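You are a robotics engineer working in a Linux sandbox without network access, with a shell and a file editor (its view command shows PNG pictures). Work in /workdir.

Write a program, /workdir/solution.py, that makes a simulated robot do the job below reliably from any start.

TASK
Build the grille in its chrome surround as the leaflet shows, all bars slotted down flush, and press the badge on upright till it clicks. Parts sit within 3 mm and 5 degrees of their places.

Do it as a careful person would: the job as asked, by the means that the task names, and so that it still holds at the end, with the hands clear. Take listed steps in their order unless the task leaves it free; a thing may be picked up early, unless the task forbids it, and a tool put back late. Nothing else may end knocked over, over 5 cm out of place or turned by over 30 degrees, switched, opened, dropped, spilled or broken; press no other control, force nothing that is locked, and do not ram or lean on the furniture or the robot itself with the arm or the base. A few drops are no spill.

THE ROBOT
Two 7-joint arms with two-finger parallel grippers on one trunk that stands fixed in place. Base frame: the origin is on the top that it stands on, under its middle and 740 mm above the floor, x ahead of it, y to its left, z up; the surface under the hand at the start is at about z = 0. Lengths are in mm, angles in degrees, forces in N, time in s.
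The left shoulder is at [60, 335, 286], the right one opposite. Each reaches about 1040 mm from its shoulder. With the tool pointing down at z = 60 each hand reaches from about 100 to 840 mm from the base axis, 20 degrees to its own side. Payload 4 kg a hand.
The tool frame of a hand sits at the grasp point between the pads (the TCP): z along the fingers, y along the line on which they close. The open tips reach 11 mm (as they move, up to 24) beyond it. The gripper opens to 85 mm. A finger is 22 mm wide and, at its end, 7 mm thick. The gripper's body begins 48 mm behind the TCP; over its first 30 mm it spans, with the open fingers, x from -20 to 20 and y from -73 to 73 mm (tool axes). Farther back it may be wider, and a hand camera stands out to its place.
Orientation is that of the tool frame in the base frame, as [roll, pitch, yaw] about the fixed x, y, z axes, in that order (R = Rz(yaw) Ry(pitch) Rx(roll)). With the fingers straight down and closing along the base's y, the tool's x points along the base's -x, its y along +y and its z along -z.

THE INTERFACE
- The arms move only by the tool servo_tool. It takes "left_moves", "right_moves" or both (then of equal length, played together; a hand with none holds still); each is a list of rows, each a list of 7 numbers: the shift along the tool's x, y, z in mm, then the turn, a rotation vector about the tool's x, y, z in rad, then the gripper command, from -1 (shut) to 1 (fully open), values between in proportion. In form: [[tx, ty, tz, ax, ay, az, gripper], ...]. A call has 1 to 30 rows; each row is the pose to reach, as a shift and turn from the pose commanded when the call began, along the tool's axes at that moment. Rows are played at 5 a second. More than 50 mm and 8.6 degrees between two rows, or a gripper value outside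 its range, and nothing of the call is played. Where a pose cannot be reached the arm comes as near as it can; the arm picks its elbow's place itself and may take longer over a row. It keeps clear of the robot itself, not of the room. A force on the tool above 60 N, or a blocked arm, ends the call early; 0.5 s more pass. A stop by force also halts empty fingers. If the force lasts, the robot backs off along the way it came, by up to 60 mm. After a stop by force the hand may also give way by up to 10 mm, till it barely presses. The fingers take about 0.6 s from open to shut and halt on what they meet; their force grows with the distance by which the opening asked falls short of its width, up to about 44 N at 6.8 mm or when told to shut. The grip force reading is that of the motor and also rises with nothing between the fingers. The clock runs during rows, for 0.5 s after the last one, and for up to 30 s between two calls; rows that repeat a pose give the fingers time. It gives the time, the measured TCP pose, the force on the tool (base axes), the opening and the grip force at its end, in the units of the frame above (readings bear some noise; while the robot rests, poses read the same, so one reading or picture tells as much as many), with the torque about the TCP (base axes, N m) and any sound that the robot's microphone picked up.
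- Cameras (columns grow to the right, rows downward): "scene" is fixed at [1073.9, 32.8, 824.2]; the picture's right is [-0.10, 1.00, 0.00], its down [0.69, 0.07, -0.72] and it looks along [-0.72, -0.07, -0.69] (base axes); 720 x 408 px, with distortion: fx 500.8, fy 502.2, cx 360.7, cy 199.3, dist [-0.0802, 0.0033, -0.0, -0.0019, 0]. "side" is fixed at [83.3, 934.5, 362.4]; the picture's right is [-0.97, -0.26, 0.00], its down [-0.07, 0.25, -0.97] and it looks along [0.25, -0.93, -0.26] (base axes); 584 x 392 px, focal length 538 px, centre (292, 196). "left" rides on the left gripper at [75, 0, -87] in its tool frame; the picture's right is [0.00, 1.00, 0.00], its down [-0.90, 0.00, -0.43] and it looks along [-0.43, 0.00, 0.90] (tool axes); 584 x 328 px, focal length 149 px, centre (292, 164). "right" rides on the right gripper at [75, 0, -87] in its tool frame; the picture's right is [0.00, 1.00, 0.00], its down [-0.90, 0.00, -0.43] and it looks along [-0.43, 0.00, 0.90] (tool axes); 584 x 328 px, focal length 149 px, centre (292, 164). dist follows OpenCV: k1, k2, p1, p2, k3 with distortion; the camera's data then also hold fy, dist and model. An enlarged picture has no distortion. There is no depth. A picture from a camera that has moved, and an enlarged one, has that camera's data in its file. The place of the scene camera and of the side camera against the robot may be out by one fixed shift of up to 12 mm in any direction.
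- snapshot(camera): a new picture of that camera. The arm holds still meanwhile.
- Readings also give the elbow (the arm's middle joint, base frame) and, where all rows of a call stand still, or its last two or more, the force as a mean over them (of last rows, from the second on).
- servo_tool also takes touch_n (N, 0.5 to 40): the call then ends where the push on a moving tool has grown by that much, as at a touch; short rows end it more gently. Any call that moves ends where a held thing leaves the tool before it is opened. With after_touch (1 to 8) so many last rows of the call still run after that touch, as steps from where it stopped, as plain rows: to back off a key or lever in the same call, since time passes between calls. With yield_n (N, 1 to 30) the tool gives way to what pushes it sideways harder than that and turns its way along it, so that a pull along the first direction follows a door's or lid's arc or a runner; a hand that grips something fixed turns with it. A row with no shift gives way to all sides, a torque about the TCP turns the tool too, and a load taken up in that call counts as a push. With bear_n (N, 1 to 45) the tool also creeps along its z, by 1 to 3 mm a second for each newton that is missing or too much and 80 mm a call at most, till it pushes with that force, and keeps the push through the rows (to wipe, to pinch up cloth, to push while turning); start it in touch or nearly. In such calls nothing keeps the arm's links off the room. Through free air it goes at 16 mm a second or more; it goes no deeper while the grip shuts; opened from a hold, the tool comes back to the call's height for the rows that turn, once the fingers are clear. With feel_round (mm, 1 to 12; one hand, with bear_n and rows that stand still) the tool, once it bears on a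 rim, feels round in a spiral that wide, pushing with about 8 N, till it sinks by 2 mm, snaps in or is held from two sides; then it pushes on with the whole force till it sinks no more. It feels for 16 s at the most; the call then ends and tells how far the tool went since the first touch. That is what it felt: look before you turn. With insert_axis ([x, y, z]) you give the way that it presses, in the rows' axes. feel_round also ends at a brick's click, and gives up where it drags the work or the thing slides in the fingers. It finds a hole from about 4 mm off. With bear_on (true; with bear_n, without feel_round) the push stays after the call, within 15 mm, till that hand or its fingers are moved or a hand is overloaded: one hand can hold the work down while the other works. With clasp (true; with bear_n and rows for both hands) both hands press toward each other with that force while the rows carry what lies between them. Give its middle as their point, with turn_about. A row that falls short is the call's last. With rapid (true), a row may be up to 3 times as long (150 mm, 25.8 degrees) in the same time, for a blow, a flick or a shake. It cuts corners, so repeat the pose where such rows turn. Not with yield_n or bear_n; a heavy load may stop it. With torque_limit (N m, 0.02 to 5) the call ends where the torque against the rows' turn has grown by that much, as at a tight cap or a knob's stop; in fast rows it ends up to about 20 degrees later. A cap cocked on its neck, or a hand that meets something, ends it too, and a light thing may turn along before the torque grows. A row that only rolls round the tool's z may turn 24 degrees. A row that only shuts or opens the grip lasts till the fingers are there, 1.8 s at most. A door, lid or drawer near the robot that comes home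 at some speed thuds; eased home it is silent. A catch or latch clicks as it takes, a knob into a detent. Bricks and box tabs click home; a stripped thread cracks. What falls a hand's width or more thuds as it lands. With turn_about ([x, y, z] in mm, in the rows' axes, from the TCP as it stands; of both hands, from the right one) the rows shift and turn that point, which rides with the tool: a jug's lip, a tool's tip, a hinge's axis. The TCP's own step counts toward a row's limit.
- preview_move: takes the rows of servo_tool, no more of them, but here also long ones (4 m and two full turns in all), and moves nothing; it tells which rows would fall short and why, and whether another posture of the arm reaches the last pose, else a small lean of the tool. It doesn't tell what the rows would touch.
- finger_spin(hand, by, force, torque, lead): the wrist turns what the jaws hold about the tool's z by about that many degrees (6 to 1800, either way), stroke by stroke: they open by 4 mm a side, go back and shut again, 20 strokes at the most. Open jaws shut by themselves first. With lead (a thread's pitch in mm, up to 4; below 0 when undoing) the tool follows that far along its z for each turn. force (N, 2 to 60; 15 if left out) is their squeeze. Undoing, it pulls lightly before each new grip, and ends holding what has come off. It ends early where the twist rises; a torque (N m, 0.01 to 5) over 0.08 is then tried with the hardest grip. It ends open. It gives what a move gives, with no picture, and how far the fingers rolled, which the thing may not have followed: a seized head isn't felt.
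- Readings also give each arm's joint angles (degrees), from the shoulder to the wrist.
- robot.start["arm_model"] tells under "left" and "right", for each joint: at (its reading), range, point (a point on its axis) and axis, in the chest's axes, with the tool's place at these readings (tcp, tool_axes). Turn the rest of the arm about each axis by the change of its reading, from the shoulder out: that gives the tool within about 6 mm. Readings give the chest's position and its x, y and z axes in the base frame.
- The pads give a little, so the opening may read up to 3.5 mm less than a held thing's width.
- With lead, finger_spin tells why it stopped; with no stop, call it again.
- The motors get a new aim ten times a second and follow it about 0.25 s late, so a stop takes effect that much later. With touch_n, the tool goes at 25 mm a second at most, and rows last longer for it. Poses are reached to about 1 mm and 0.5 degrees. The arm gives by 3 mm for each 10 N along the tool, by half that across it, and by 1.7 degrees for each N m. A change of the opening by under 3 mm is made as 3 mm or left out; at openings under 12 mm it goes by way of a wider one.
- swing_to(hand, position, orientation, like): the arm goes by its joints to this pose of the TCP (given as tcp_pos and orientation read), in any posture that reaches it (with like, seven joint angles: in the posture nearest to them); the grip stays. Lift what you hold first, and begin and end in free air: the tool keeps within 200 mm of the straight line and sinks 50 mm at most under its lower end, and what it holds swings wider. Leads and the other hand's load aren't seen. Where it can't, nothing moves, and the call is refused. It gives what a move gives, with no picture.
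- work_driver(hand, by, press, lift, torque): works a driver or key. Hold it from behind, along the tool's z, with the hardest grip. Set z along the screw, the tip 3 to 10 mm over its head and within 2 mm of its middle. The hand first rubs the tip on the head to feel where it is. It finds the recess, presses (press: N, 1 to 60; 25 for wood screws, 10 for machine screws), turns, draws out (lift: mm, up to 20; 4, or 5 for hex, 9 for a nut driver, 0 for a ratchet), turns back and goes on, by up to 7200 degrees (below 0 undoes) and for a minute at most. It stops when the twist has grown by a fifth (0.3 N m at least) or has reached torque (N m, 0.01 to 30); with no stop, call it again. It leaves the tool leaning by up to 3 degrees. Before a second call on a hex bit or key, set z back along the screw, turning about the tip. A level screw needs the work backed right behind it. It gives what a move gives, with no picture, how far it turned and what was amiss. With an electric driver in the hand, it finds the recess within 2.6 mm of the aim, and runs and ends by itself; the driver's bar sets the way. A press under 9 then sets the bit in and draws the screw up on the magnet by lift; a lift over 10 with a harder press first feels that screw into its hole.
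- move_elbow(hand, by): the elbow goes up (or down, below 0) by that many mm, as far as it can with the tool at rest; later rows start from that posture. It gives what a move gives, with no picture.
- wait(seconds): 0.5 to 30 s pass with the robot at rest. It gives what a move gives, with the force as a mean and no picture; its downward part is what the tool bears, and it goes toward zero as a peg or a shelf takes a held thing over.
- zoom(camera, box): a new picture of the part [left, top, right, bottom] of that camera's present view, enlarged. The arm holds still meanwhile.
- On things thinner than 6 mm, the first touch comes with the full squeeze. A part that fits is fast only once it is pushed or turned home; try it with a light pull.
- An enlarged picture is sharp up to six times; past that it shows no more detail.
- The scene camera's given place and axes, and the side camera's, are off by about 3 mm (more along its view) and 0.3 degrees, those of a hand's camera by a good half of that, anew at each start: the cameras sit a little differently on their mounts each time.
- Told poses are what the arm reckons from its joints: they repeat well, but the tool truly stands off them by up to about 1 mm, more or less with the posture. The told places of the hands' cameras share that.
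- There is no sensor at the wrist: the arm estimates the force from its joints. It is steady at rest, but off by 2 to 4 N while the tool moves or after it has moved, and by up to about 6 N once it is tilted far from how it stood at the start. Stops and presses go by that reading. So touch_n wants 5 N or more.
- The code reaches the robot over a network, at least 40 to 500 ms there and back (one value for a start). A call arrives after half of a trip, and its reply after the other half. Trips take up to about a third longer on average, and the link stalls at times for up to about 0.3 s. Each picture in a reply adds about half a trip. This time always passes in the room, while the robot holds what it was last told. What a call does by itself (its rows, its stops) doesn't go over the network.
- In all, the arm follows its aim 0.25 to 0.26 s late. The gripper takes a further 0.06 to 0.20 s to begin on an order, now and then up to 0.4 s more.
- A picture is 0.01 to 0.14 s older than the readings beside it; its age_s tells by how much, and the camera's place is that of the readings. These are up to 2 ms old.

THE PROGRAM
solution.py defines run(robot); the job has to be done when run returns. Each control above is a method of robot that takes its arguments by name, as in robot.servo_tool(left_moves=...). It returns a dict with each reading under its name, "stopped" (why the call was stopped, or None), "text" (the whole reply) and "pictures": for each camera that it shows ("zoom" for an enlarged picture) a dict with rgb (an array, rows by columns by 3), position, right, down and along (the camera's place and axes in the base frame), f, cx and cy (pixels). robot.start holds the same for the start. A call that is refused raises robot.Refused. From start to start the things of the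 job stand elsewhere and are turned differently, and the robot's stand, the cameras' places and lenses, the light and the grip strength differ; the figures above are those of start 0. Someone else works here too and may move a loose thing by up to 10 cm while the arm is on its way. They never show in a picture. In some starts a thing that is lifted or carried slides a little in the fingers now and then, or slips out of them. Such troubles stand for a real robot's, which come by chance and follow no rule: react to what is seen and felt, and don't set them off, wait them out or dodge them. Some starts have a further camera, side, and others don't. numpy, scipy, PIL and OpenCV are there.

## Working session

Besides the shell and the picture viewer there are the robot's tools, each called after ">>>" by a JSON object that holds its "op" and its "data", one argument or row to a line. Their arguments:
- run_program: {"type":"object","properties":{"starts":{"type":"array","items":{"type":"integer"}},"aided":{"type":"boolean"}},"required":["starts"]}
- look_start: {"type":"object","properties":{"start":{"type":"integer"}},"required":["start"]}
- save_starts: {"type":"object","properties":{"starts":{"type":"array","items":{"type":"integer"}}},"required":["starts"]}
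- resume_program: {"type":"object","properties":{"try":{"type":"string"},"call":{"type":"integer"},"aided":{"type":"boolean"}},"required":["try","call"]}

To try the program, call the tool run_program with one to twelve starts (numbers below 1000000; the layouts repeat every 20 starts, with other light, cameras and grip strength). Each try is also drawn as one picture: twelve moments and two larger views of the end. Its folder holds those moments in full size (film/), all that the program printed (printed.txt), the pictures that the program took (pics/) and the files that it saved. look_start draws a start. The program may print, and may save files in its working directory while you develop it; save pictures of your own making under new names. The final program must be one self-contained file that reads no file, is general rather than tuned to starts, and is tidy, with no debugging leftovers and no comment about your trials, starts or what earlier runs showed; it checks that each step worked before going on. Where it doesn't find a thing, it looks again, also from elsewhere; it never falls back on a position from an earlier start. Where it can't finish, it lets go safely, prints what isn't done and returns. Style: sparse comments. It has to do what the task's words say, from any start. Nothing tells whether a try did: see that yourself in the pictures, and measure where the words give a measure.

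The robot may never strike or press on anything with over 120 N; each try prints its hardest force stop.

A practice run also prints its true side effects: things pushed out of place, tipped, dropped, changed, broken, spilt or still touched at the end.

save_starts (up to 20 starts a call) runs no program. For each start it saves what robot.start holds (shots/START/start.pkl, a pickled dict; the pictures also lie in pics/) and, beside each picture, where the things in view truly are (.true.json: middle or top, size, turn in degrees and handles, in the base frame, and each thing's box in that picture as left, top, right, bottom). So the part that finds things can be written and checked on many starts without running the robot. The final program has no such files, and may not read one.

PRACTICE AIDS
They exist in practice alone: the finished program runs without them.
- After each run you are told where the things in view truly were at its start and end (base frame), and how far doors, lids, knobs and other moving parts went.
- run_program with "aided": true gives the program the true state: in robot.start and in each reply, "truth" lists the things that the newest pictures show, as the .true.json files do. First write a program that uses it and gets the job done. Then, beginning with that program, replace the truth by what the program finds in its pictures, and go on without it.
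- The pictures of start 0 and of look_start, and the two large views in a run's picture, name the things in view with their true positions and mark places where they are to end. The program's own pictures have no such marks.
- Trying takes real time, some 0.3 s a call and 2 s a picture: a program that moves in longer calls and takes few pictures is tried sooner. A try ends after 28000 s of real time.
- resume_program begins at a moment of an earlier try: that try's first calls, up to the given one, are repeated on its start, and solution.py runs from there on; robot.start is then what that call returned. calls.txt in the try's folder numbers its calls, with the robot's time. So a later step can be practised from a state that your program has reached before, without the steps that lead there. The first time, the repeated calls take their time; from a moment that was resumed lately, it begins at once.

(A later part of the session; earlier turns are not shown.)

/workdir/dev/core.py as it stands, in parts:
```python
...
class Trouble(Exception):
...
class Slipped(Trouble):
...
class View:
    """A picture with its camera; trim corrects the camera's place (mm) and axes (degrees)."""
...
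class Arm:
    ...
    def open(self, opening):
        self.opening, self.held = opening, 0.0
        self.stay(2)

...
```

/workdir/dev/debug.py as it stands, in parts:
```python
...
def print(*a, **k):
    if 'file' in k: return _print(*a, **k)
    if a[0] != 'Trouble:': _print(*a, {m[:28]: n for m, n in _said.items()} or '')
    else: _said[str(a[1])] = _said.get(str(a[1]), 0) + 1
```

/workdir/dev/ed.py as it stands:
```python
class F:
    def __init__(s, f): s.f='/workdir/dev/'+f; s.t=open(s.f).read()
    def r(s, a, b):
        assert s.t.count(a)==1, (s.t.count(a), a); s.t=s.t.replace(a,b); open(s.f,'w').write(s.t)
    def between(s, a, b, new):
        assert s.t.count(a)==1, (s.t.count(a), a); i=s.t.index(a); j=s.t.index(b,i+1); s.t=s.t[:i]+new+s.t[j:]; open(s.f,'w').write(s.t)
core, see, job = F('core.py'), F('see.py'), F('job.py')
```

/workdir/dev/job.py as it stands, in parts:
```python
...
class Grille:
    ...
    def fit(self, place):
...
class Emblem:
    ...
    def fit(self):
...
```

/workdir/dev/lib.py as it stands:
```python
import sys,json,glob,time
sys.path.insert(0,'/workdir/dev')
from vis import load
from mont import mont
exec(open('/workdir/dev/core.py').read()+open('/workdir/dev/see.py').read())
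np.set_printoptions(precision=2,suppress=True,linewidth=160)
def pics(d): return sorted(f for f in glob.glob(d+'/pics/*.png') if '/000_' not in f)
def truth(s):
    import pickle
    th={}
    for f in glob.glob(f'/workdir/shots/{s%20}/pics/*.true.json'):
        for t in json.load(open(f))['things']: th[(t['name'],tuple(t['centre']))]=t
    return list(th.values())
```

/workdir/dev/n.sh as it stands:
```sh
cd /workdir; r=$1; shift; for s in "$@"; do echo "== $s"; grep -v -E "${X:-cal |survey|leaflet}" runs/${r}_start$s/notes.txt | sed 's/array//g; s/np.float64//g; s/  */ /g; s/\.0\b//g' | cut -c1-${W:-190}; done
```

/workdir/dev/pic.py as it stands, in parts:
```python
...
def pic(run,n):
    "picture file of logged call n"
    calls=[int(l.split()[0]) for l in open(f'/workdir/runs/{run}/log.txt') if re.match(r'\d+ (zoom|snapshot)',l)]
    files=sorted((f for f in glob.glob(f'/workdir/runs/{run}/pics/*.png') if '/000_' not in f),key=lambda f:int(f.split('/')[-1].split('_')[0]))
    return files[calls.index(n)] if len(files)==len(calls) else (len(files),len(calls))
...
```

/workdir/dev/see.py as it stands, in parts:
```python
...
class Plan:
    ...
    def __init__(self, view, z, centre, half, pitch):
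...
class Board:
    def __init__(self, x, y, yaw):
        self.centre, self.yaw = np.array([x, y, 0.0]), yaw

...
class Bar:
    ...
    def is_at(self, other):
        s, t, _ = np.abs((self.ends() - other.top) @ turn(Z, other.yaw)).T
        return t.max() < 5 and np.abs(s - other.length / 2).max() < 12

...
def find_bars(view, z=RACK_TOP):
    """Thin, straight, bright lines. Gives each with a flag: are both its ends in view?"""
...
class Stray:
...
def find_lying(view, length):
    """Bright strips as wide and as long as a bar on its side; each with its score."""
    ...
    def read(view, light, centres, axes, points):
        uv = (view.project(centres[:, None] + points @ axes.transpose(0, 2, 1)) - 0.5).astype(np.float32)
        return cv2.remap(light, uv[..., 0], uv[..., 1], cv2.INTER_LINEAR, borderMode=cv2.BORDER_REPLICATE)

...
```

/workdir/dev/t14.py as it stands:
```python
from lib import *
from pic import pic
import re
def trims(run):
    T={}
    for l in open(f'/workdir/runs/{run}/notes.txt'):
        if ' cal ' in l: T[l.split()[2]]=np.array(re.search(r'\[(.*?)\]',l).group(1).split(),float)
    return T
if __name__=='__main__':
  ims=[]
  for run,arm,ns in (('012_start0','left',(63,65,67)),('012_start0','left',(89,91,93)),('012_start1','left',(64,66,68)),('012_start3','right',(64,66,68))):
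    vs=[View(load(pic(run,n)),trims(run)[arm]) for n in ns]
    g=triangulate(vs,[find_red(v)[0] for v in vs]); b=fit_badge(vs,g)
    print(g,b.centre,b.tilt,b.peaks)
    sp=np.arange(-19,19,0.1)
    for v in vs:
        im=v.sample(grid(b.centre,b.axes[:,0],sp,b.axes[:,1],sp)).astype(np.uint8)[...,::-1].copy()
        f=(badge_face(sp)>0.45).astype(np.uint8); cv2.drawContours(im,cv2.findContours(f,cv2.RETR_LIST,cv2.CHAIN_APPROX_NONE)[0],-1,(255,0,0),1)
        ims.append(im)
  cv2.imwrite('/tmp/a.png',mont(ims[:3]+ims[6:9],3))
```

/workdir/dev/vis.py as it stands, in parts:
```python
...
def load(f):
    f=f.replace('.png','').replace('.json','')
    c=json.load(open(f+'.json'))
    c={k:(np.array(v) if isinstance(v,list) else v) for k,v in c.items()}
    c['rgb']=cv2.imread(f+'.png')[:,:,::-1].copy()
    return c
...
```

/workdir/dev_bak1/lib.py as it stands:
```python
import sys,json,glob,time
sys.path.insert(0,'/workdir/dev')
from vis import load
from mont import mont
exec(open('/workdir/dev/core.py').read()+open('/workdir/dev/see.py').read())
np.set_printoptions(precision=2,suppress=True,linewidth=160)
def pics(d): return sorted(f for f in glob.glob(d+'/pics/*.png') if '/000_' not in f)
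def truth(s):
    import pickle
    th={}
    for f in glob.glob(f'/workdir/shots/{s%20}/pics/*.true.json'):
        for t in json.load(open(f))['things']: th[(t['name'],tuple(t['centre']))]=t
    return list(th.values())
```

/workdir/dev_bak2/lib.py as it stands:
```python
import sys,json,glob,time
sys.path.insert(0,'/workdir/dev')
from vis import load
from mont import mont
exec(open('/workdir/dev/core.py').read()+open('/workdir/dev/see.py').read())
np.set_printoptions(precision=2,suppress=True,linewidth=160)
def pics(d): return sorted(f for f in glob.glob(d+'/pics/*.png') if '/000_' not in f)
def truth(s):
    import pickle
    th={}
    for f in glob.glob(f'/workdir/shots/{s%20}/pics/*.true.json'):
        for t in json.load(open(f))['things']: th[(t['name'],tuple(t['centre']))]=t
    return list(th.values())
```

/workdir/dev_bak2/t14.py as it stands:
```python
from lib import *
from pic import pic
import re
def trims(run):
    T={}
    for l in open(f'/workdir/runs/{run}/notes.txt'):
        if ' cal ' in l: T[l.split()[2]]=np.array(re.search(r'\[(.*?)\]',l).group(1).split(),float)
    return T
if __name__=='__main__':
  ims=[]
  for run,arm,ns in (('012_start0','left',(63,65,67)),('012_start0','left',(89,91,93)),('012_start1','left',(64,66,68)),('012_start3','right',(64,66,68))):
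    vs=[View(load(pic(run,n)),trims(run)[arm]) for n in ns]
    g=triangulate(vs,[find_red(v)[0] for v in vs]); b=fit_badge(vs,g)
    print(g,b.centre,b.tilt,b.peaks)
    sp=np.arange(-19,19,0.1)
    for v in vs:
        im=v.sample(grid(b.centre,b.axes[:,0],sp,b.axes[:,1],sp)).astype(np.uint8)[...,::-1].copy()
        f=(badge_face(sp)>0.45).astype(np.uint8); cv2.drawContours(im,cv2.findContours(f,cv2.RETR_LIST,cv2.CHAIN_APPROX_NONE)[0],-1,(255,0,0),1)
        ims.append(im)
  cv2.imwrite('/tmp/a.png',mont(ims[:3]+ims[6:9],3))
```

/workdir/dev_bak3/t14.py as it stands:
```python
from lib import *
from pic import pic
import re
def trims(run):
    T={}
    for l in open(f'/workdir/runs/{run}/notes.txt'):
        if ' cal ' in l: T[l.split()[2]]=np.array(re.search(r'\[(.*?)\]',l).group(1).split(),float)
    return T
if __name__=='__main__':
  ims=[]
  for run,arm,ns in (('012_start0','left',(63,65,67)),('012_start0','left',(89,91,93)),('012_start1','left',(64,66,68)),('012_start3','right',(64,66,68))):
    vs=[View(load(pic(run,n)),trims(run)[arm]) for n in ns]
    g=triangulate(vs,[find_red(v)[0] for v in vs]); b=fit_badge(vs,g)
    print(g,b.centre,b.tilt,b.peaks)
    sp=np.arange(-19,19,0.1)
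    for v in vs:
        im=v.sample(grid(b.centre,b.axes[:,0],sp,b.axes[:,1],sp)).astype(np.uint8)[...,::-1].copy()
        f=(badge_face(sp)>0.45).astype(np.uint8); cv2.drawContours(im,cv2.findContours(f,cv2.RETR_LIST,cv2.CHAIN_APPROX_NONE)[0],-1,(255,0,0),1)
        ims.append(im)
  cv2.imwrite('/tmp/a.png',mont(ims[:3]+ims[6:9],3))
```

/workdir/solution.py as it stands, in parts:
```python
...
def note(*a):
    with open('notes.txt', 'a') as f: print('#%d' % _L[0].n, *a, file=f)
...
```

>>> {"op": "run_program", "data": {
  "starts": [41,26,42,44,45,49],
  "aided": true
}}

```text
start 41: the program ran to its end; ended at 1587 s after 865 calls; force stops 0; side effects: none; picture: runs/029_start41/film.png
truly, at the start (base frame, mm): long grille bar middle [307.0, -389.0, 20.0], turned 16.0 degrees; long grille bar middle [316.0, -420.0, 20.0], turned 16.0 degrees; long grille bar middle [324.0, -452.0, 20.0], turned 16.0 degrees; long grille bar middle [333.0, -484.0, 20.0], turned 16.0 degrees; grille cross bar middle [237.0, 349.0, 20.0], turned 7.0 degrees; grille cross bar middle [241.0, 316.0, 20.0], turned 7.0 degrees; grille cross bar middle [245.0, 283.0, 20.0], turned 7.0 degrees; grille cross bar middle [249.0, 250.0, 20.0], turned 7.0 degrees; grille cross bar middle [490.0, 329.0, 20.0], turned -27.0 degrees; grille cross bar middle [475.0, 300.0, 20.0], turned -27.0 degrees; grille cross bar middle [460.0, 271.0, 20.0], turned -27.0 degrees; grille cross bar middle [445.0, 241.0, 20.0], turned -27.0 degrees; grille badge middle [409.0, -3.0, 10.0], turned -107.0 degrees; grille leaflet middle [598.0, -28.0, 133.0], turned -90.0 degrees; drilled block middle [455.0, -220.0, 9.0], turned -90.0 degrees; slotted block middle [320.0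, -436.0, 9.0], turned 16.0 degrees
truly, at the end (base frame, mm): long grille bar middle [231.0, -51.0, 28.0], turned 90.0 degrees; long grille bar middle [267.0, -51.0, 28.0], turned 90.0 degrees; long grille bar middle [339.0, -51.0, 28.0], turned 90.0 degrees; long grille bar middle [303.0, -51.0, 28.0], turned 90.0 degrees; grille cross bar middle [285.0, 15.0, 28.0], turned 0.0 degrees; grille cross bar middle [285.0, 103.0, 28.0], turned 0.0 degrees; grille cross bar middle [285.0, -29.0, 28.0], turned 0.0 degrees; grille cross bar middle [285.0, 59.0, 28.0], turned 0.0 degrees; grille cross bar middle [285.0, -161.0, 28.0], turned 0.0 degrees; grille cross bar middle [285.0, -73.0, 28.0], turned 0.0 degrees; grille cross bar middle [285.0, -206.0, 28.0], turned 0.0 degrees; grille cross bar middle [285.0, -117.0, 28.0], turned 0.0 degrees; grille badge middle [381.0, -50.0, 49.0], turned -90.0 degrees; slotted block middle [320.0, -436.0, 9.0], turned 16.0 degrees; grille leaflet middle [600.0, -28.0, 133.0], turned -91.0 degrees; drilled block middle [455.0, -220.0, 9.0], turned -90.0 degrees
Done: all bars are down and the badge has clicked on. {'a part slipped out of the fi': 5}

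start 26: the program ran to its end; ended at 1970 s after 839 calls; force stops 0; side effects: none; picture: runs/029_start26/film.png
truly, at the start (base frame, mm): long grille bar middle [297.0, -389.0, 20.0], turned 12.0 degrees; long grille bar middle [304.0, -422.0, 20.0], turned 12.0 degrees; long grille bar middle [311.0, -454.0, 20.0], turned 12.0 degrees; long grille bar middle [318.0, -486.0, 20.0], turned 12.0 degrees; grille cross bar middle [233.0, 350.0, 20.0], turned 24.0 degrees; grille cross bar middle [247.0, 319.0, 20.0], turned 24.0 degrees; grille cross bar middle [260.0, 289.0, 20.0], turned 24.0 degrees; grille cross bar middle [274.0, 259.0, 20.0], turned 24.0 degrees; grille cross bar middle [459.0, 354.0, 20.0], turned -15.0 degrees; grille cross bar middle [450.0, 322.0, 20.0], turned -15.0 degrees; grille cross bar middle [442.0, 291.0, 20.0], turned -15.0 degrees; grille cross bar middle [434.0, 259.0, 20.0], turned -15.0 degrees; grille badge middle [459.0, -109.0, 10.0], turned 40.0 degrees; drilled block middle [505.0, -220.0, 9.0], turned -90.0 degrees; grille leaflet middle [653.0, -110.0, 133.0], turned -89.0 degrees; slotted block middle [308.0, -438.0, 9.0], turned 12.0 degrees
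truly, at the end (base frame, mm): long grille bar middle [281.0, -51.0, 28.0], turned 90.0 degrees; long grille bar middle [317.0, -51.0, 28.0], turned 90.0 degrees; long grille bar middle [389.0, -51.0, 28.0], turned 90.0 degrees; long grille bar middle [353.0, -51.0, 28.0], turned 90.0 degrees; grille cross bar middle [336.0, 15.0, 28.0], turned 0.0 degrees; grille cross bar middle [336.0, 103.0, 28.0], turned 0.0 degrees; grille cross bar middle [335.0, -29.0, 28.0], turned 0.0 degrees; grille cross bar middle [336.0, 59.0, 28.0], turned 0.0 degrees; grille cross bar middle [336.0, -161.0, 28.0], turned 0.0 degrees; grille cross bar middle [335.0, -73.0, 28.0], turned 0.0 degrees; grille cross bar middle [335.0, -206.0, 28.0], turned 0.0 degrees; grille cross bar middle [336.0, -117.0, 28.0], turned -180.0 degrees; grille badge middle [431.0, -50.0, 49.0], turned -91.0 degrees; slotted block middle [308.0, -438.0, 9.0], turned 12.0 degrees; grille leaflet middle [653.0, -110.0, 133.0], turned -89.0 degrees; drilled block middle [505.0, -220.0, 9.0], turned -90.0 degrees
Done: all bars are down and the badge has clicked on. {'a part slipped out of the fi': 7}

start 42: the program ran to its end; ended at 1344 s after 708 calls; force stops 0; side effects: none; picture: runs/029_start42/film.png
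truly, at the start (base frame, mm): long grille bar middle [409.0, -430.0, 20.0], turned -5.0 degrees; long grille bar middle [407.0, -462.0, 20.0], turned -5.0 degrees; long grille bar middle [404.0, -495.0, 20.0], turned -5.0 degrees; long grille bar middle [401.0, -528.0, 20.0], turned -5.0 degrees; grille cross bar middle [185.0, 272.0, 20.0], turned 30.0 degrees; grille cross bar middle [202.0, 244.0, 20.0], turned 30.0 degrees; grille cross bar middle [218.0, 215.0, 20.0], turned 30.0 degrees; grille cross bar middle [235.0, 186.0, 20.0], turned 30.0 degrees; grille cross bar middle [444.0, 302.0, 20.0], turned -34.0 degrees; grille cross bar middle [426.0, 274.0, 20.0], turned -34.0 degrees; grille cross bar middle [408.0, 247.0, 20.0], turned -34.0 degrees; grille cross bar middle [389.0, 219.0, 20.0], turned -34.0 degrees; grille badge middle [469.0, -55.0, 11.0], turned 180.0 degrees; grille leaflet middle [646.0, -156.0, 133.0], turned -90.0 degrees; slotted block middle [405.0, -479.0, 9.0], turned -5.0 degrees; drilled block middle [505.0, -270.0, 9.0], turned -90.0 degrees
truly, at the end (base frame, mm): long grille bar middle [389.0, -101.0, 28.0], turned 90.0 degrees; long grille bar middle [353.0, -101.0, 28.0], turned 90.0 degrees; long grille bar middle [281.0, -101.0, 28.0], turned 90.0 degrees; long grille bar middle [317.0, -101.0, 28.0], turned -90.0 degrees; grille cross bar middle [335.0, -35.0, 28.0], turned 0.0 degrees; grille cross bar middle [336.0, 53.0, 28.0], turned 0.0 degrees; grille cross bar middle [335.0, -79.0, 28.0], turned 0.0 degrees; grille cross bar middle [335.0, 9.0, 28.0], turned 0.0 degrees; grille cross bar middle [334.0, -211.0, 28.0], turned 0.0 degrees; grille cross bar middle [335.0, -123.0, 28.0], turned 0.0 degrees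; grille cross bar middle [335.0, -256.0, 28.0], turned 0.0 degrees; grille cross bar middle [335.0, -167.0, 28.0], turned 0.0 degrees; grille badge middle [431.0, -100.0, 49.0], turned -90.0 degrees; grille leaflet middle [646.0, -156.0, 133.0], turned -90.0 degrees; drilled block middle [505.0, -270.0, 9.0], turned -90.0 degrees; slotted block middle [417.0, 261.0, 9.0], turned -34.0 degrees
Done: all bars are down and the badge has clicked on. {'a part slipped out of the fi': 5}

start 44: the program ran to its end; ended at 2503 s after 1207 calls; force stops 0; side effects: none; picture: runs/029_start44/film.png
truly, at the start (base frame, mm): long grille bar middle [368.0, -329.0, 20.0], turned 22.0 degrees; long grille bar middle [380.0, -360.0, 20.0], turned 22.0 degrees; long grille bar middle [392.0, -390.0, 20.0], turned 22.0 degrees; long grille bar middle [405.0, -421.0, 20.0], turned 22.0 degrees; grille cross bar middle [227.0, 392.0, 20.0], turned 27.0 degrees; grille cross bar middle [242.0, 363.0, 20.0], turned 27.0 degrees; grille cross bar middle [257.0, 334.0, 20.0], turned 27.0 degrees; grille cross bar middle [272.0, 304.0, 20.0], turned 27.0 degrees; grille cross bar middle [505.0, 407.0, 20.0], turned -29.0 degrees; grille cross bar middle [489.0, 378.0, 20.0], turned -29.0 degrees; grille cross bar middle [472.0, 349.0, 20.0], turned -29.0 degrees; grille cross bar middle [456.0, 321.0, 20.0], turned -29.0 degrees; grille badge middle [474.0, -114.0, 10.0], turned 48.0 degrees; drilled block middle [506.0, -134.0, 9.0], turned -96.0 degrees; slotted block middle [386.0, -375.0, 9.0], turned 22.0 degrees; slotted block middle [481.0, 364.0, 9.0], turned -29.0 degrees
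truly, at the end (base frame, mm): long grille bar middle [281.0, 0.0, 28.0], turned -90.0 degrees; long grille bar middle [317.0, -1.0, 28.0], turned 90.0 degrees; long grille bar middle [389.0, 0.0, 28.0], turned -90.0 degrees; long grille bar middle [353.0, -1.0, 28.0], turned 90.0 degrees; grille cross bar middle [335.0, 66.0, 28.0], turned 0.0 degrees; grille cross bar middle [335.0, 154.0, 28.0], turned 0.0 degrees; grille cross bar middle [335.0, 22.0, 28.0], turned 0.0 degrees; grille cross bar middle [335.0, 110.0, 28.0], turned 0.0 degrees; grille cross bar middle [335.0, -110.0, 28.0], turned 0.0 degrees; grille cross bar middle [335.0, -22.0, 28.0], turned 0.0 degrees; grille cross bar middle [335.0, -155.0, 28.0], turned 0.0 degrees; grille cross bar middle [335.0, -66.0, 28.0], turned 0.0 degrees; grille badge middle [431.0, 0.0, 49.0], turned -90.0 degrees; slotted block middle [386.0, -375.0, 9.0], turned 22.0 degrees; drilled block middle [507.0, -134.0, 9.0], turned -96.0 degrees; grille leaflet middle [655.0, -19.0, 133.0], turned -88.0 degrees
Done: all bars are down and the badge has clicked on. {'a part slipped out of the fi': 8, 'a 149 mm bar was not found': 2}

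start 45: the program ran to its end; ended at 3647 s after 2061 calls; force stops 0; side effects: none; picture: runs/029_start45/film.png
truly, at the start (base frame, mm): long grille bar middle [532.0, -221.0, 20.0], turned 1.0 degrees; long grille bar middle [532.0, -254.0, 20.0], turned 1.0 degrees; long grille bar middle [533.0, -286.0, 20.0], turned 1.0 degrees; long grille bar middle [534.0, -319.0, 20.0], turned 1.0 degrees; grille cross bar middle [283.0, 469.0, 20.0], turned 24.0 degrees; grille cross bar middle [297.0, 439.0, 20.0], turned 24.0 degrees; grille cross bar middle [310.0, 408.0, 20.0], turned 24.0 degrees; grille cross bar middle [323.0, 378.0, 20.0], turned 24.0 degrees; grille cross bar middle [507.0, 463.0, 20.0], turned -8.0 degrees; grille cross bar middle [502.0, 430.0, 20.0], turned -8.0 degrees; grille cross bar middle [497.0, 397.0, 20.0], turned -8.0 degrees; grille cross bar middle [493.0, 365.0, 20.0], turned -8.0 degrees; grille badge middle [492.0, -35.0, 11.0], turned 22.0 degrees; drilled block middle [505.0, -120.0, 9.0], turned -90.0 degrees; grille leaflet middle [651.0, 58.0, 133.0], turned -93.0 degrees; slotted block middle [533.0, -270.0, 9.0], turned 1.0 degrees
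truly, at the end (base frame, mm): long grille bar middle [327.0, -368.0, 12.0], turned -30.0 degrees; long grille bar middle [331.0, -60.0, 44.0], turned -16.0 degrees; long grille bar middle [533.0, -286.0, 20.0], turned 1.0 degrees; long grille bar middle [358.0, -321.0, 2.0], turned -30.0 degrees; grille cross bar middle [283.0, 469.0, 20.0], turned 24.0 degrees; grille cross bar middle [297.0, 439.0, 20.0], turned 24.0 degrees; grille cross bar middle [310.0, 408.0, 20.0], turned 24.0 degrees; grille cross bar middle [323.0, 378.0, 20.0], turned 24.0 degrees; grille cross bar middle [507.0, 463.0, 20.0], turned -8.0 degrees; grille cross bar middle [502.0, 430.0, 20.0], turned -8.0 degrees; grille cross bar middle [497.0, 397.0, 20.0], turned -8.0 degrees; grille cross bar middle [493.0, 365.0, 20.0], turned -8.0 degrees; grille badge middle [492.0, -35.0, 11.0], turned 22.0 degrees; slotted block middle [303.0, 423.0, 9.0], turned 24.0 degrees; slotted block middle [500.0, 414.0, 9.0], turned -8.0 degrees; slotted block middle [533.0, -270.0, 9.0], turned 1.0 degrees
Not done: 0 of 12 bars are in, and the badge is not rightly on. {'a part slipped out of the fi': 7, 'a fallen 286 mm bar could no': 2, 'a part was not taken over': 1, 'a 286 mm bar would not go in': 1}

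start 49: the program ran to its end; ended at 1221 s after 636 calls; force stops 0; side effects: none; picture: runs/029_start49/film.png
truly, at the start (base frame, mm): long grille bar middle [381.0, -368.0, 20.0], turned 15.0 degrees; long grille bar middle [390.0, -400.0, 20.0], turned 15.0 degrees; long grille bar middle [398.0, -432.0, 20.0], turned 15.0 degrees; long grille bar middle [406.0, -464.0, 20.0], turned 15.0 degrees; grille cross bar middle [275.0, 323.0, 20.0], turned -6.0 degrees; grille cross bar middle [271.0, 290.0, 20.0], turned -6.0 degrees; grille cross bar middle [268.0, 257.0, 20.0], turned -6.0 degrees; grille cross bar middle [264.0, 224.0, 20.0], turned -6.0 degrees; grille cross bar middle [441.0, 348.0, 20.0], turned 31.0 degrees; grille cross bar middle [458.0, 319.0, 20.0], turned 31.0 degrees; grille cross bar middle [475.0, 291.0, 20.0], turned 31.0 degrees; grille cross bar middle [492.0, 263.0, 20.0], turned 31.0 degrees; grille badge middle [318.0, -291.0, 10.0], turned 27.0 degrees; grille leaflet middle [599.0, -37.0, 133.0], turned -91.0 degrees; slotted block middle [394.0, -416.0, 9.0], turned 15.0 degrees; drilled block middle [455.0, -220.0, 9.0], turned -90.0 degrees
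truly, at the end (base frame, mm): long grille bar middle [231.0, -50.0, 28.0], turned 90.0 degrees; long grille bar middle [267.0, -50.0, 28.0], turned 90.0 degrees; long grille bar middle [339.0, -50.0, 28.0], turned -90.0 degrees; long grille bar middle [303.0, -50.0, 28.0], turned 90.0 degrees; grille cross bar middle [285.0, 16.0, 28.0], turned 0.0 degrees; grille cross bar middle [286.0, 104.0, 28.0], turned 0.0 degrees; grille cross bar middle [285.0, -28.0, 28.0], turned 0.0 degrees; grille cross bar middle [286.0, 60.0, 28.0], turned 0.0 degrees; grille cross bar middle [286.0, -160.0, 28.0], turned 0.0 degrees; grille cross bar middle [285.0, -72.0, 28.0], turned 0.0 degrees; grille cross bar middle [286.0, -204.0, 28.0], turned 0.0 degrees; grille cross bar middle [286.0, -116.0, 28.0], turned 0.0 degrees; grille badge middle [381.0, -50.0, 49.0], turned -91.0 degrees; slotted block middle [394.0, -418.0, 9.0], turned 15.0 degrees; grille leaflet middle [599.0, -37.0, 133.0], turned -91.0 degrees; drilled block middle [455.0, -220.0, 9.0], turned -90.0 degrees
Done: all bars are down and the badge has clicked on. {'a part slipped out of the fi': 3, 'the left hand did not get th': 1}
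```

```bash
cd /workdir; cp -r dev dev_bak4; f(){ grep -v "spots\|hover\|looks\| cal \|survey" runs/$1/notes.txt | sed 's/array//g; s/np.float64//g; s/  */ /g; s/\.0\b//g' | cut -c1-$2; }; f 029_start45 150 | sed -n 2,44p; echo; f 029_start44 150 | grep -B7 -A3 "was not found" | head -24
```

```text
#61 bar (386, -18, 0, 90) right [ 0. 0. 18.] (([ 531.93, -254. , 32. ]), 1.08, (387.82))
#69 DROPPED [531.6, -253.5, 63.6] 0
#69 TROUBLE a part slipped out of the fingers
#81 stray True [ 532.58 -253.94 21.32] 1 [-0. 0. 1.] 0.88 [([533, -253, 20], 1, 0), ([534, -319, 20], 1, 0)]
#86 bar (386, -18, 0, 90) right [ 0. 0. 18.] (([ 532.09, -253.63, 32. ]), 1.12, (387.7))
#98 [-0.26 0.19 2.4 ]
#110 bar (386, 18, 0, 90) right [ 0. 0. 18.] (([ 532.97, -319.61, 32. ]), 1.08, (387.75))
#117 TROUBLE a part slipped out of the fingers
#129 stray True [ 532.56 -320.51 20.98] 1 [-0. -0. 1.] 0.86 [([317, 50, 28], 90, 0), ([533, -320, 20], 1, 0)]
#134 bar (386, 18, 0, 90) right [ 0. 0. 18.] (([ 532.42, -319.95, 32. ]), 1.14, (387.83))
#146 [0.23 0.29 0.2 ]
#158 bar (286, -54, 0, 90) right [ 0. 0. 18.] (([ 531.27, -220.81, 32. ]), 1.08, (287.45))
#168 DROPPED [280.9, 49.6, 84.7] 0
#168 TROUBLE a part slipped out of the fingers
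#182 feels -8.700000000000003
#195 stray False [299.76 27.26 16.91] -89 [ 0.01 -1. -0. ] 0.85 [([301, 26, 18], 91, 90), ([533, -286, 20], 1, 0)]
#195 odd hold ('right', ([ 13.5, -22.5, 0. ]), ([ 1., -0., 0.])) -10.155263118382273
#206 drag [299.76 27.26 18.41] [-14.32 24.82 -0. ] [-12.06 21.74 -0.01] [ 1.3 -2.5 4.4]
#220 stray False [296.97 34.99 15.4 ] -89 [ 0.02 -1. 0. ] 0.82 [([296, 33, 18], 91, 90), ([533, -286, 20], 1, 0)]
#220 odd hold ('right', ([ 13.5, -22.5, 0. ]), ([ 1., -0., 0.])) -10.094114813160784
#227 drag [296.97 34.99 16.9 ] [-7.41 24.88 -0. ] [-6.67 23.71 2. ] [ 1.3 -4.1 5.5]
#239 stray False [297.04 35.49 15.98] -89 [ 0.03 -1. 0. ] 0.83 [([296, 33, 18], 91, 90), ([533, -286, 20], 1, 0)]
#239 odd hold ('right', ([ 0. , -22.5, 0. ]), ([ 1., -0., 0.])) -10.160499503257599
#250 reach [ 0.06 -0.31 0. ]
#254 DROPPED [317.1, 49.6, 114.5] 0
#254 TROUBLE a part slipped out of the fingers
#267 stray False [296.86 35.01 15.99] -89 [ 0.03 -1. -0. ] 0.84 [([296, 33, 18], 91, 90), ([533, -286, 20], 1, 0)]
#267 odd hold ('right', ([ 40.5, -22.5, 0. ]), ([ 1., -0., 0.])) 5.6904430825475245
#280 reach [ -0.38 -1.33 -22.68]
#293 stray False [296.87 35.3 15.51] -89 [ 0.03 -1. 0. ] 0.83 [([296, 33, 18], 91, 90), ([533, -286, 20], 1, 0)]
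#293 odd hold ('right', ([ 13.5, -22.5, 0. ]), ([ 1., -0., 0.])) 3.457051334664186
#305 reach [ 0. -0.34 -24.71]
#318 stray False [297.17 35.25 15.61] -89 [ 0.03 -1. 0. ] 0.83 [([296, 33, 18], 91, 90), ([533, -286, 20], 1, 0)]
#318 odd hold ('right', ([ 56.51, -23.52, 0. ]), ([ 0.99, -0. , -0.1 ])) 4.938040090303565
#328 reach [-0.33 0.19 -0.9 ]
#337 DROPPED [350.3, -331.8, 34.6] 3
#337 set down True [ 350. -332. 12.] [0.3 0.2 0.6] [ 0.2 -2.3 0.2]
#350 stray False [296.85 35.42 15.92] -89 [ 0.03 -1. 0. ] 0.84 [([296, 33, 18], 91, 90), ([533, -286, 20], 1, 0)]
#350 odd hold ('right', ([ 56.51, -23.52, 0. ]), ([ 0.99, -0. , -0.1 ])) 4.766513124216182
#363 reach [ 0.08 -0.97 -22.46]
#378 stray False [296.8 34.92 15.82] -89 [ 0.03 -1. 0. ] 0.86 [([296, 33, 18], 91, 90), ([533, -286, 20], 1, 0)]
#378 odd hold ('right', ([-13.5, -22.5, 0. ]), ([ 1., -0., 0.])) 2.7505992866073967
#391 reach [ -0.16 -1.75 -24.25]

#719 stray False [ 432.52 -143.4 5.61] 90 [ 0. -0.96 -0.28] 0 [([335, 64, 28], 0, 0), ([459, 317, 26], -26, 8)]
#736 stray True [253. 31.87 29.02] 86 [-0.02 0. 1. ] 0 [([335, 64, 28], 0, 0), ([459, 317, 26], -26, 8)]
#742 stray False [348.47 59.81 30.17] 0 [ 0.01 0.66 -0.75] 0 [([335, 64, 28], 0, 0), ([459, 317, 26], -26, 8)]
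#750 stray True [263.61 303.13 19.95] 26 [ 0.03 -0. 1. ] 0 [([335, 64, 28], 0, 0), ([459, 317, 26], -26, 8)]
#760 stray True [554.95 112.7 -4.24] -88 [-0.04 -0. 1. ] 0 [([335, 64, 28], 0, 0), ([459, 317, 26], -26, 8)]
#766 stray False [379.48 120.14 -25.37] -67 [ 0.36 0.75 -0.56] 0 [([335, 64, 28], 0, 0), ([459, 317, 26], -26, 8)]
#776 stray False [434.07 -91.31 3.84] 90 [ 0.01 -0.88 -0.48] 0 [([335, 64, 28], 0, 0), ([459, 317, 26], -26, 8)]
#776 TROUBLE a 149 mm bar was not found
#789 stray True [554.88 112.71 -4.56] -88 [-0.03 -0. 1. ] 0 [([335, 64, 28], 0, 0), ([459, 317, 26], -26, 8)]
#795 stray False [382.61 123.23 -12.83] -66 [ 0.31 0.74 -0.6 ] 0 [([335, 64, 28], 0, 0), ([459, 317, 26], -26, 8)]
#804 stray False [ 431.14 -149.39 10.86] 90 [-0.01 -1. 0. ] 0 [([335, 64, 28], 0, 0), ([459, 317, 26], -26, 8)]
--
#885 stray False [ 430.57 -149.73 7.2 ] 90 [-0.02 1. -0. ] 0 [([335, 64, 28], 0, 0), ([459, 317, 26], -26, 8)]
#897 stray True [316.51 56.76 9.93] -1 [-0. -0. 1.] 0.5 [([335, 64, 28], 0, 0), ([459, 317, 26], -26, 8)]
#903 stray True [317.51 12.3 6.82] -2 [-0.05 -0. 1. ] 0.43 [([335, 64, 28], 0, 0), ([459, 317, 26], -26, 8)]
#913 stray True [252.63 20.55 27.7 ] 88 [-0. -0. 1.] 0 [([335, 64, 28], 0, 0), ([459, 317, 26], -26, 8)]
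#923 stray True [554.82 112.92 -4.71] -88 [-0.04 0. 1. ] 0 [([335, 64, 28], 0, 0), ([459, 317, 26], -26, 8)]
#929 stray False [383.78 108.58 -21.89] -71 [ 0.22 0.76 -0.6 ] 0 [([335, 64, 28], 0, 0), ([459, 317, 26], -26, 8)]
#939 stray False [ 431.06 -149.3 10. ] -90 [ 0.02 -1. 0. ] 0 [([335, 64, 28], 0, 0), ([459, 317, 26], -26, 8)]
#939 TROUBLE a 149 mm bar was not found
#952 stray True [554.89 112.82 -4.6 ] -88 [-0.04 -0. 1. ] 0 [([335, 64, 28], 0, 0), ([459, 317, 26], -26, 8)]
#958 stray False [394.7 76.01 -16.37] -76 [ 0.22 0.76 -0.62] 0 [([335, 64, 28], 0, 0), ([459, 317, 26], -26, 8)]
#967 stray False [432.84 -91.73 5.38] 90 [-0.01 -0.94 -0.33] 0 [([335, 64, 28], 0, 0), ([459, 317, 26], -26, 8)]
```

```bash
cd /workdir; grep -n -B1 "leafl" runs/029_start41/log.txt | grep -o "^[0-9]*-[0-9]* zoom\|leafl \[[^]]*\] L[0-9]* y-*[0-9]*" | paste - - | awk '{k=$4$5$8; if(k!=p) print; p=k}'; grep "TROUBLE" runs/029_start49/notes.txt | cut -c1-200
```

```text
9-9 zoom	leafl [598.0, -28.0, 133.0] L420 y-90
237-187 zoom	leafl [600.0, -28.0, 133.0] L420 y-91
#152 TROUBLE a part slipped out of the fingers
#180 TROUBLE a part slipped out of the fingers
#255 TROUBLE a part slipped out of the fingers
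#352 TROUBLE the left hand did not get through (the arm fell short)
```

```bash
cd /workdir; f(){ grep -v "spots\|hover\|looks\| cal \|survey" runs/$1/notes.txt | sed 's/array//g; s/np.float64//g; s/  */ /g; s/\.0\b//g' | cut -c1-$2; }; f 029_start41 130 | awk -F'[# ]' '$2>125 && $2<190'; echo; f 029_start44 110 | awk -F'[# ]' '($2>575 && $2<650) || ($2>985 && $2<1040)'; ls runs/029_start44/pics | wc -l
```

```text
#131 reach [-0.44 0.48 0.19]
#142 meet [340. 0. 130.] False [0. 0.5 0.82] [ 4. 27. -24. 141. -101. 31. 74.] [-12. 34. -41. 132. -83. 20. 59.]
#150 DROPPED [298.3, 316.6, 120.3] 0
#150 TROUBLE a part slipped out of the fingers
#162 stray False [338.99 246.49 31.45] 1 [ 0.02 -1. -0. ] 0.81 [([341, 248, 34], 1, 90), ([333, -484, 20], 16, 0)]
#162 odd hold ('right', ([ 0. , -22.5, 0. ]), ([ 1., -0., 0.])) 13.630647477631978
#175 reach [0.06 0.99 8.95]
#180 DROPPED [340.8, 29.6, 173.1] 0
#180 TROUBLE a part slipped out of the fingers

#585 bar (149, 0, 66, 0) left [-6. 0. 20.] (([227. , 392.59, 32. ]), 26.66, (149.75))
#600 rock 2 [ 0.09 -2.3 -0.23] [-3.3 0.3 1.6]
#600 [-0.09 2.3 -0.23]
#611 feels -0.6000000000000014
#615 feels -0.29999999999999716
#619 feels -0.3999999999999986
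#624 bar (149, 0, -66, 0) left [ 0. 0. 18.] (([457.13, 317.6 , 32. ]), -25.93, (153.95))
#638 stray True [554.89 112.87 -4.42] -88 [-0.04 -0. 1. ] 0 [([335, 64, 28], 0, 0), ([459, 317, 26], -26, 8)]
#644 stray False [362.6 126.79 -48.43] -72 [-0.24 0.89 -0.4 ] 0 [([335, 64, 28], 0, 0), ([459, 317, 26], -26, 
#993 stray True [459.12 316.77 27.65] -26 [-0.14 -0. 0.99] 0.91 [([335, 64, 28], 0, 0), ([459, 317, 26], -26, 
#993 odd hold ('left', ([ 0., 0., 22.]), ([ 1., -0., 0.])) 10.195632662663357
#1001 reach [ 0.07 -0.07 0.04]
#1003 TROUBLE a part slipped out of the fingers
#1015 stray True [459.16 316.65 27.04] -26 [-0.14 -0. 0.99] 0.91 [([335, 64, 28], 0, 0), ([459, 317, 26], -26,
#1015 odd hold ('left', ([ 0., 0., 22.]), ([ 1., -0., 0.])) 10.363915999387636
#1023 reach [ 0.13 -0.08 -0.59]
#1029 set down True [398. 436. 12.] [ 0. -0.1 1.6] [-2.1 -0.5 0.2]
#1035 bar (149, 0, -66, 0) left [ 0. 0. 18.] (([397.89, 435.83, 24. ]), 59.75, (149.88))
584
```

```bash
cd /workdir; grep "survey" runs/029_start44/notes.txt | tail -3 | cut -c1-250; cd dev; cat > t41.py <<'E'
from t14 import *
run='029_start44'
L=open(f'/workdir/runs/{run}/log.txt').read().split('\n')
prev=None
for l in L:
    if l.startswith(' ') or not l: continue
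    n=int(l.split()[0])
    if ' zoom ' in l[:12] and (626<n<778 or 940<n<990) and prev and re.search(r'p\[[^]]*, 32[3-6]\.\d\]',prev):
        v=View(load(pic(run,n)),trims(run)[l.split()[2]])
        print(n,v.position.round(),[(b.top[:2].round().tolist(),round(b.length),w) for b,w in find_bars(v) if np.linalg.norm(b.top[:2]-[459,317])<25],
              sum(abs(b.length/149-1)<.13 and w for b,w in find_bars(v)), [round(s,2) for s,b in find_lying(v,149) if s>.6])
    prev=l
E
python3 t41.py
```

```text
#33 survey right [(286, 287, [369.0, -329.0]), (386, 387, [380.0, -360.0]), (386, 387, [405.0, -421.0]), (286, 288, [393.0, -390.0])]
#56 survey left [(157, 159, [488.0, 378.0]), (157, 159, [257.0, 334.0]), (149, 150, [227.0, 393.0]), (149, 150, [456.0, 321.0]), (131, 133, [271.0, 304.0]), (131, 132, [505.0, 407.0]), (99, 100, [472.0, 350.0]), (99, 99, [242.0, 363.0])]
#629 survey left [(157, 158, [455.0, 316.0]), (131, 132, [505.0, 407.0]), (131, 132, [270.0, 307.0]), (99, 101, [472.0, 349.0]), (99, 98, [242.0, 363.0])]
627 [374. 348. 412.] [([459.0, 317.0], 144, False)] 3 [0.67, 0.62, 0.61]
629 [624. 348. 412.] [([455.0, 316.0], 158, True)] 2 [0.7, 0.66, 0.63, 0.62]
631 [603. 349. 413.] [([455.0, 316.0], 158, True)] 3 [0.63, 0.62]
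658 [380.  -2. 411.] [([461.0, 322.0], 155, False)] 4 []
671 [609.   0. 411.] [([456.0, 323.0], 168, True)] 1 [0.74, 0.73, 0.69, 0.64]
691 [ 378. -350.  411.] [] 1 []
693 [ 609. -351.  412.] [] 1 [0.67, 0.63, 0.61, 0.61, 0.61]
724 [379. 348. 412.] [([460.0, 316.0], 146, False)] 3 [0.68, 0.61]
753 [609. 350. 412.] [([455.0, 317.0], 157, True)] 3 [0.65, 0.65]
945 [604. 348. 413.] [([456.0, 316.0], 157, True)] 3 [0.63, 0.62, 0.6]
971 [378.  -1. 413.] [([461.0, 323.0], 155, False)] 4 []
985 [610.  -1. 411.] [([456.0, 324.0], 168, True)] 3 [0.76, 0.76, 0.69, 0.66, 0.61]
```

```bash
cd /workdir/dev; python3 - <<'E'
from ed import *
job.r('''    def __init__(self, bench):
        self.bench = bench

    def sightings''','''    def __init__(self, bench):
        self.bench, self.duds = bench, []

    def sightings''')
job.r('''        guesses.sort(key=lambda guess: np.linalg.norm((guess[1].top - near)[:2]) / 1000 - guess[0])
''','''        guesses.sort(key=lambda guess: (sum(guess[1].is_at(dud) for dud in self.duds),
                                        np.linalg.norm((guess[1].top - near)[:2]) / 1000 - guess[0]))
''')
job.r('''                    best = max(best, (min(quality, 0.5) if listed''','''                    if quality < 0.5:
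                        self.duds.append(guess)
                    best = max(best, (min(quality, 0.5) if listed''')
job.r("arm.trim, self.boards[arm], error = calibrate","arm.trim, self.boards[arm] = calibrate")
job.r(", round(self.board.yaw, 2), round(error, 2))",", round(self.board.yaw, 2))")
see.r("Board(*fit.x[6:9]), 0.2 * np.abs(fit.fun[:-7]).max()","Board(*fit.x[6:9])")
core.r('''class Slipped(Trouble):
    pass


''','')
core.r('raise Slipped(','raise Trouble(')
core.r('''class Trouble(Exception):
    pass
''','''class Trouble(Exception):
    """A step did not work."""
''')
core.r("from contextlib import suppress\n",'''"""Builds the grille in its surround, long bars first and cross bars from the middle out, then presses the badge on."""
from contextlib import suppress
''')
E
grep -n Slipped *.py | head -3
cat > final.sh <<'E'
cd /workdir; cat dev/core.py dev/see.py dev/job.py | grep -v '^ *note(' > solution.py; python3 -m pyflakes solution.py; python3 -c "import ast;ast.parse(open('solution.py').read())"
E
sh final.sh; cd ..; python3 -m black --version; python3 -m pycodestyle --version; wc -l solution.py; awk 'length>120' solution.py | wc -l; awk 'length>130' solution.py | wc -l
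```

```text
e6.py:19:        note('DROPPED', n); raise Slipped('injected')
e9.py:6:    note('DROPPED', n, A.p.round()); raise Slipped('injected')
e9.py:26:        except Slipped as s: B.let_go(s); raise Again
1754 solution.py
43
14
python3.13: No module named pyflakes
python3.13: No module named black
python3.13: No module named pycodestyle
```

```bash
cd /workdir/dev; for f in core see job; do awk -v f=$f 'length>120 && !/^ *note\(/ {print f":"NR":"$0}' $f.py; done; cat > lint.py <<'E'
import ast,re,symtable,builtins
src=open('/workdir/solution.py').read(); tree=ast.parse(src)
top=symtable.symtable(src,'s','exec'); G={s.get_name() for s in top.get_symbols() if s.is_assigned() or s.is_imported() or s.is_namespace()}
def walk(t):
    for s in t.get_symbols():
        if s.is_global() and s.get_name() not in G and not hasattr(builtins,s.get_name()): print('undefined',t.get_name(),s.get_name())
    for c in t.get_children(): walk(c)
walk(top)
for n in ast.walk(tree):
    if isinstance(n,ast.FunctionDef):
        st={x.id for x in ast.walk(n) if isinstance(x,ast.Name) and isinstance(x.ctx,ast.Store)}|{a.arg for a in n.args.args}
        ld={x.id for x in ast.walk(n) if isinstance(x,ast.Name) and isinstance(x.ctx,ast.Load)}
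        if st-ld-{'_'}: print('unused in',n.name,st-ld-{'_'})
names=G|{n.name for n in ast.walk(tree) if isinstance(n,ast.FunctionDef)}|{n.attr for n in ast.walk(tree) if isinstance(n,ast.Attribute) and isinstance(n.ctx,ast.Store)}
used={n.id for n in ast.walk(tree) if isinstance(n,ast.Name) and isinstance(n.ctx,ast.Load)}|{n.attr for n in ast.walk(tree) if isinstance(n,ast.Attribute) and isinstance(n.ctx,ast.Load)}
print('never used',names-used)
E
python3 lint.py
```

```text
core:162:        yaws = [bearing(p - WRIST * R[:, 2] - self.shoulder) + 180 + twist for (p, R), twist in zip((start, goal), twists)]
core:171:        rows = np.column_stack([(places - self.aim) @ self.aim_axes, Rotation.from_matrix(self.aim_axes.T @ axes).as_rotvec(),
core:182:        elif stopped or np.linalg.norm(self.p - p) > 15 + 0.6 * np.linalg.norm(self.force) or np.linalg.norm(slip) > 0.1:
see:17:          + [(length, 0, y * side, 0) for length, y in ((157, 22), (149, 66), (131, 110), (99, 154)) for side in (1, -1)])
see:152:    mask = inside & (ridge > 0.12) & (ridge > 0.6 * ndimage.maximum_filter(ridge, 3)) & (level > 1.35 * ground) & (ground < 1.9)
see:278:            errors += list((view.project(screws[index]) - pixel) * np.linalg.norm(screws[index] - view.position) / view.f)
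see:300:        return grid(self.foot, heading(self.yaw + 90), np.linspace(-0.5, 0.5, 85) * self.WIDTH, slope, range(8, 60, 8)).reshape(-1, 3)
see:314:        white = cv2.morphologyEx(cv2.morphologyEx(white, cv2.MORPH_CLOSE, np.ones((3, 3))), cv2.MORPH_OPEN, np.ones((4, 4)))
see:375:        if score > 0.3 and all(np.linalg.norm(view.project(bar.top) - view.project(other.top)) > 15 for _, other in bars):
see:384:    rim = np.array([(a, d * width / 2, 0) for d in (-1, 1) for a in s] + [(d * length / 2, b, 0) for d in (-1, 1) for b in t])
see:402:            light = cv2.GaussianBlur(light, (0, 0), 0.4 * min(gap, width / 2) * view.f / np.linalg.norm(guess.top - view.position))
see:412:        x = np.vstack([best, best[random.integers(80, size=2000)] + 0.6 * random.multivariate_normal(np.zeros(6), np.cov(best.T), 2000)])
see:422:        dips = [np.mean([np.mean(ndimage.median_filter(v, 25) - v) for v in (read(view, light, *pose, line)[0] for view, light in zip(views, lights))])
see:484:    spots = [(np.count_nonzero(red & (labels == k + 1)) * plan.pitch ** 2, box) for k, box in enumerate(ndimage.find_objects(labels))]
see:520:    greens = [ndimage.gaussian_filter(v.rgb[..., 1].astype(float), 0.4 * v.f / np.linalg.norm(guess - v.position)) for v in views]
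see:524:        return np.concatenate([standard(ndimage.map_coordinates(green, (view.project(points) - 0.5).T[::-1], order=1, mode="nearest"))
see:539:        fit = least_squares(lambda x: np.r_[misfit(centre + x[:3], axes @ Rotation.from_rotvec(x[3:] / 15).as_matrix()), x],
see:545:    starts = sorted((start(n) for n in normals if n @ unit(views[0].position - guess) > 0.2), key=lambda found: found[0])
see:562:        light = ndimage.gaussian_filter(plan.rgb[..., 2] * cv2.fillConvexPoly(np.zeros(plan.seen.shape), cv2.convexHull(red), 1), 5)
see:571:        back = max((axis, -axis), key=lambda way: sum(view.sample(middle + np.outer(range(9, 15), way)[None])[..., 2].sum() for view in views))
job:74:    return grid(np.zeros(3), X, np.linspace(-0.5, 0.5, 11) * length, Z, [-BAR_HEIGHT / 2, BAR_HEIGHT / 2]).reshape(-1, 3)
job:164:        vias = [(np.array([x, y, max(start[0][2], goal[0][2])]), R) for x in self.board.centre[0] + np.arange(-60, 121, 30)
job:170:            length = sum(np.hypot(np.linalg.norm(b[0] - a[0]), 80 * np.linalg.norm(b[1] - a[1])) for a, b in zip(path, path[1:]))
job:295:        views, stations = [], [(max(near[0] - 55, 280), near[1])] + [(x, y * arm.side) for y in (430, 100) for x in (280, 500)]
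job:356:            if all(self.roomy(h.arm, *h.tool(centre, axes)) for h in (hold, second)) and self.clearance(centre, axes, load) > 30:
job:381:        """Press the shut fingertips lightly on a thing, at the best of the contacts (place, yaw, cost), and draw it along."""
job:468:        for along, pitch, flip, arm in product(np.linspace(-1, 1, 21) * (stray.length / 2 - 8), pitches, (0, 180), bench.arms):
job:475:                merit = -abs(along) / 25 - abs(pitch) / 2 - 3 * rank - abs(arm.twist(p, R)) / 60 - (arm is not bench.nearer_arm(p))
job:477:                if merit + 18 > best[0] and (stray.standing or self.partner(hold, stray.length)) and bench.roomy(arm, p, R):
job:487:        lying = stray if not stray.standing else Stray(stray.centre - 0.87 * upper, stray.axes @ turn(X, 90), stray.length)
job:497:        contacts = [(stray.centre + upper + s * stray.axes[:, 0] + t * across * (not stray.standing), bearing(along) + yaw, abs(s) / 10 + abs(t) / 4)
job:498:                    for s, t, yaw in product(np.linspace(-0.4, 0.4, 9) * stray.length, (0, -4, 4, -8, 8), range(0, 360, 90))]
job:503:        return min((turn(X, 45 * hold.arm.side) @ turn(Z, flip) for flip in (0, 180)), key=lambda axes: (axes @ hold.axes)[2, 2])
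job:510:                    for z, yaw, x in product((130, 190, 250), (0, -15, 15, -30, 30), sorted(range(260, 490, 20), key=lambda x: abs(x - 385))))
job:525:        place, bar = min(bench.seated.items(), key=lambda item: abs((stray.centre - item[1].top) @ heading(item[1].yaw + 90)))
job:560:                if not bench.take(hold, stray.centre, stray.axes, *((BAR_THICKNESS, 0.0) if stray.standing else (BAR_HEIGHT, 9.0))):
job:588:        bars.sort(key=lambda bar: (sum(np.linalg.norm(bar.top - top) < 10 for top in self.misses), bar.kind() != place[0],
job:818:                    cost = (skew ** 2 + lean ** 2) / 300 + 20 * abs(R[2, 1]) + strain / 50 + 2 * (arm is not bench.nearer_arm(p))
job:825:        shifts = [25 * heading(yaw) for yaw in range(0, 360, 15) if badge.tilt > 60 or heading(yaw) @ badge.normal < 0.15]
job:826:        shift = max(shifts, key=lambda d: sum(np.linalg.norm((clutter - middle - k * d)[:, :2], axis=1).min() for k in (0.5, 1)))
job:844:            meetings.append((np.array([x, 0, 150]), axes, Hold(bench.other(giver), (tip(2 * Badge.RADIUS) - 11.5) * Z, grip, 45.0)))
job:850:        poses = ((centre + lift, turn(Z, yaw - yaw_of(axes @ hold.axes)) @ axes) for centre, _ in spots for yaw in (180, 135, -135, 90, -90))
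job:851:        return self.bench.set_down(hold, (pose for pose in poses if abs(hold.arm.twist(*hold.tool(*pose))) < 120), self.STUD)[0]
unused in find_lying {'span'}
unused in find_red {'count'}
unused in facing {'self'}
unused in back_off {'self'}
unused in slanted {'self'}
unused in work_down {'self'}
unused in release {'self'}
unused in rest {'self'}
unused in in_hand {'self'}
never used {'ray', '__init__'}
```

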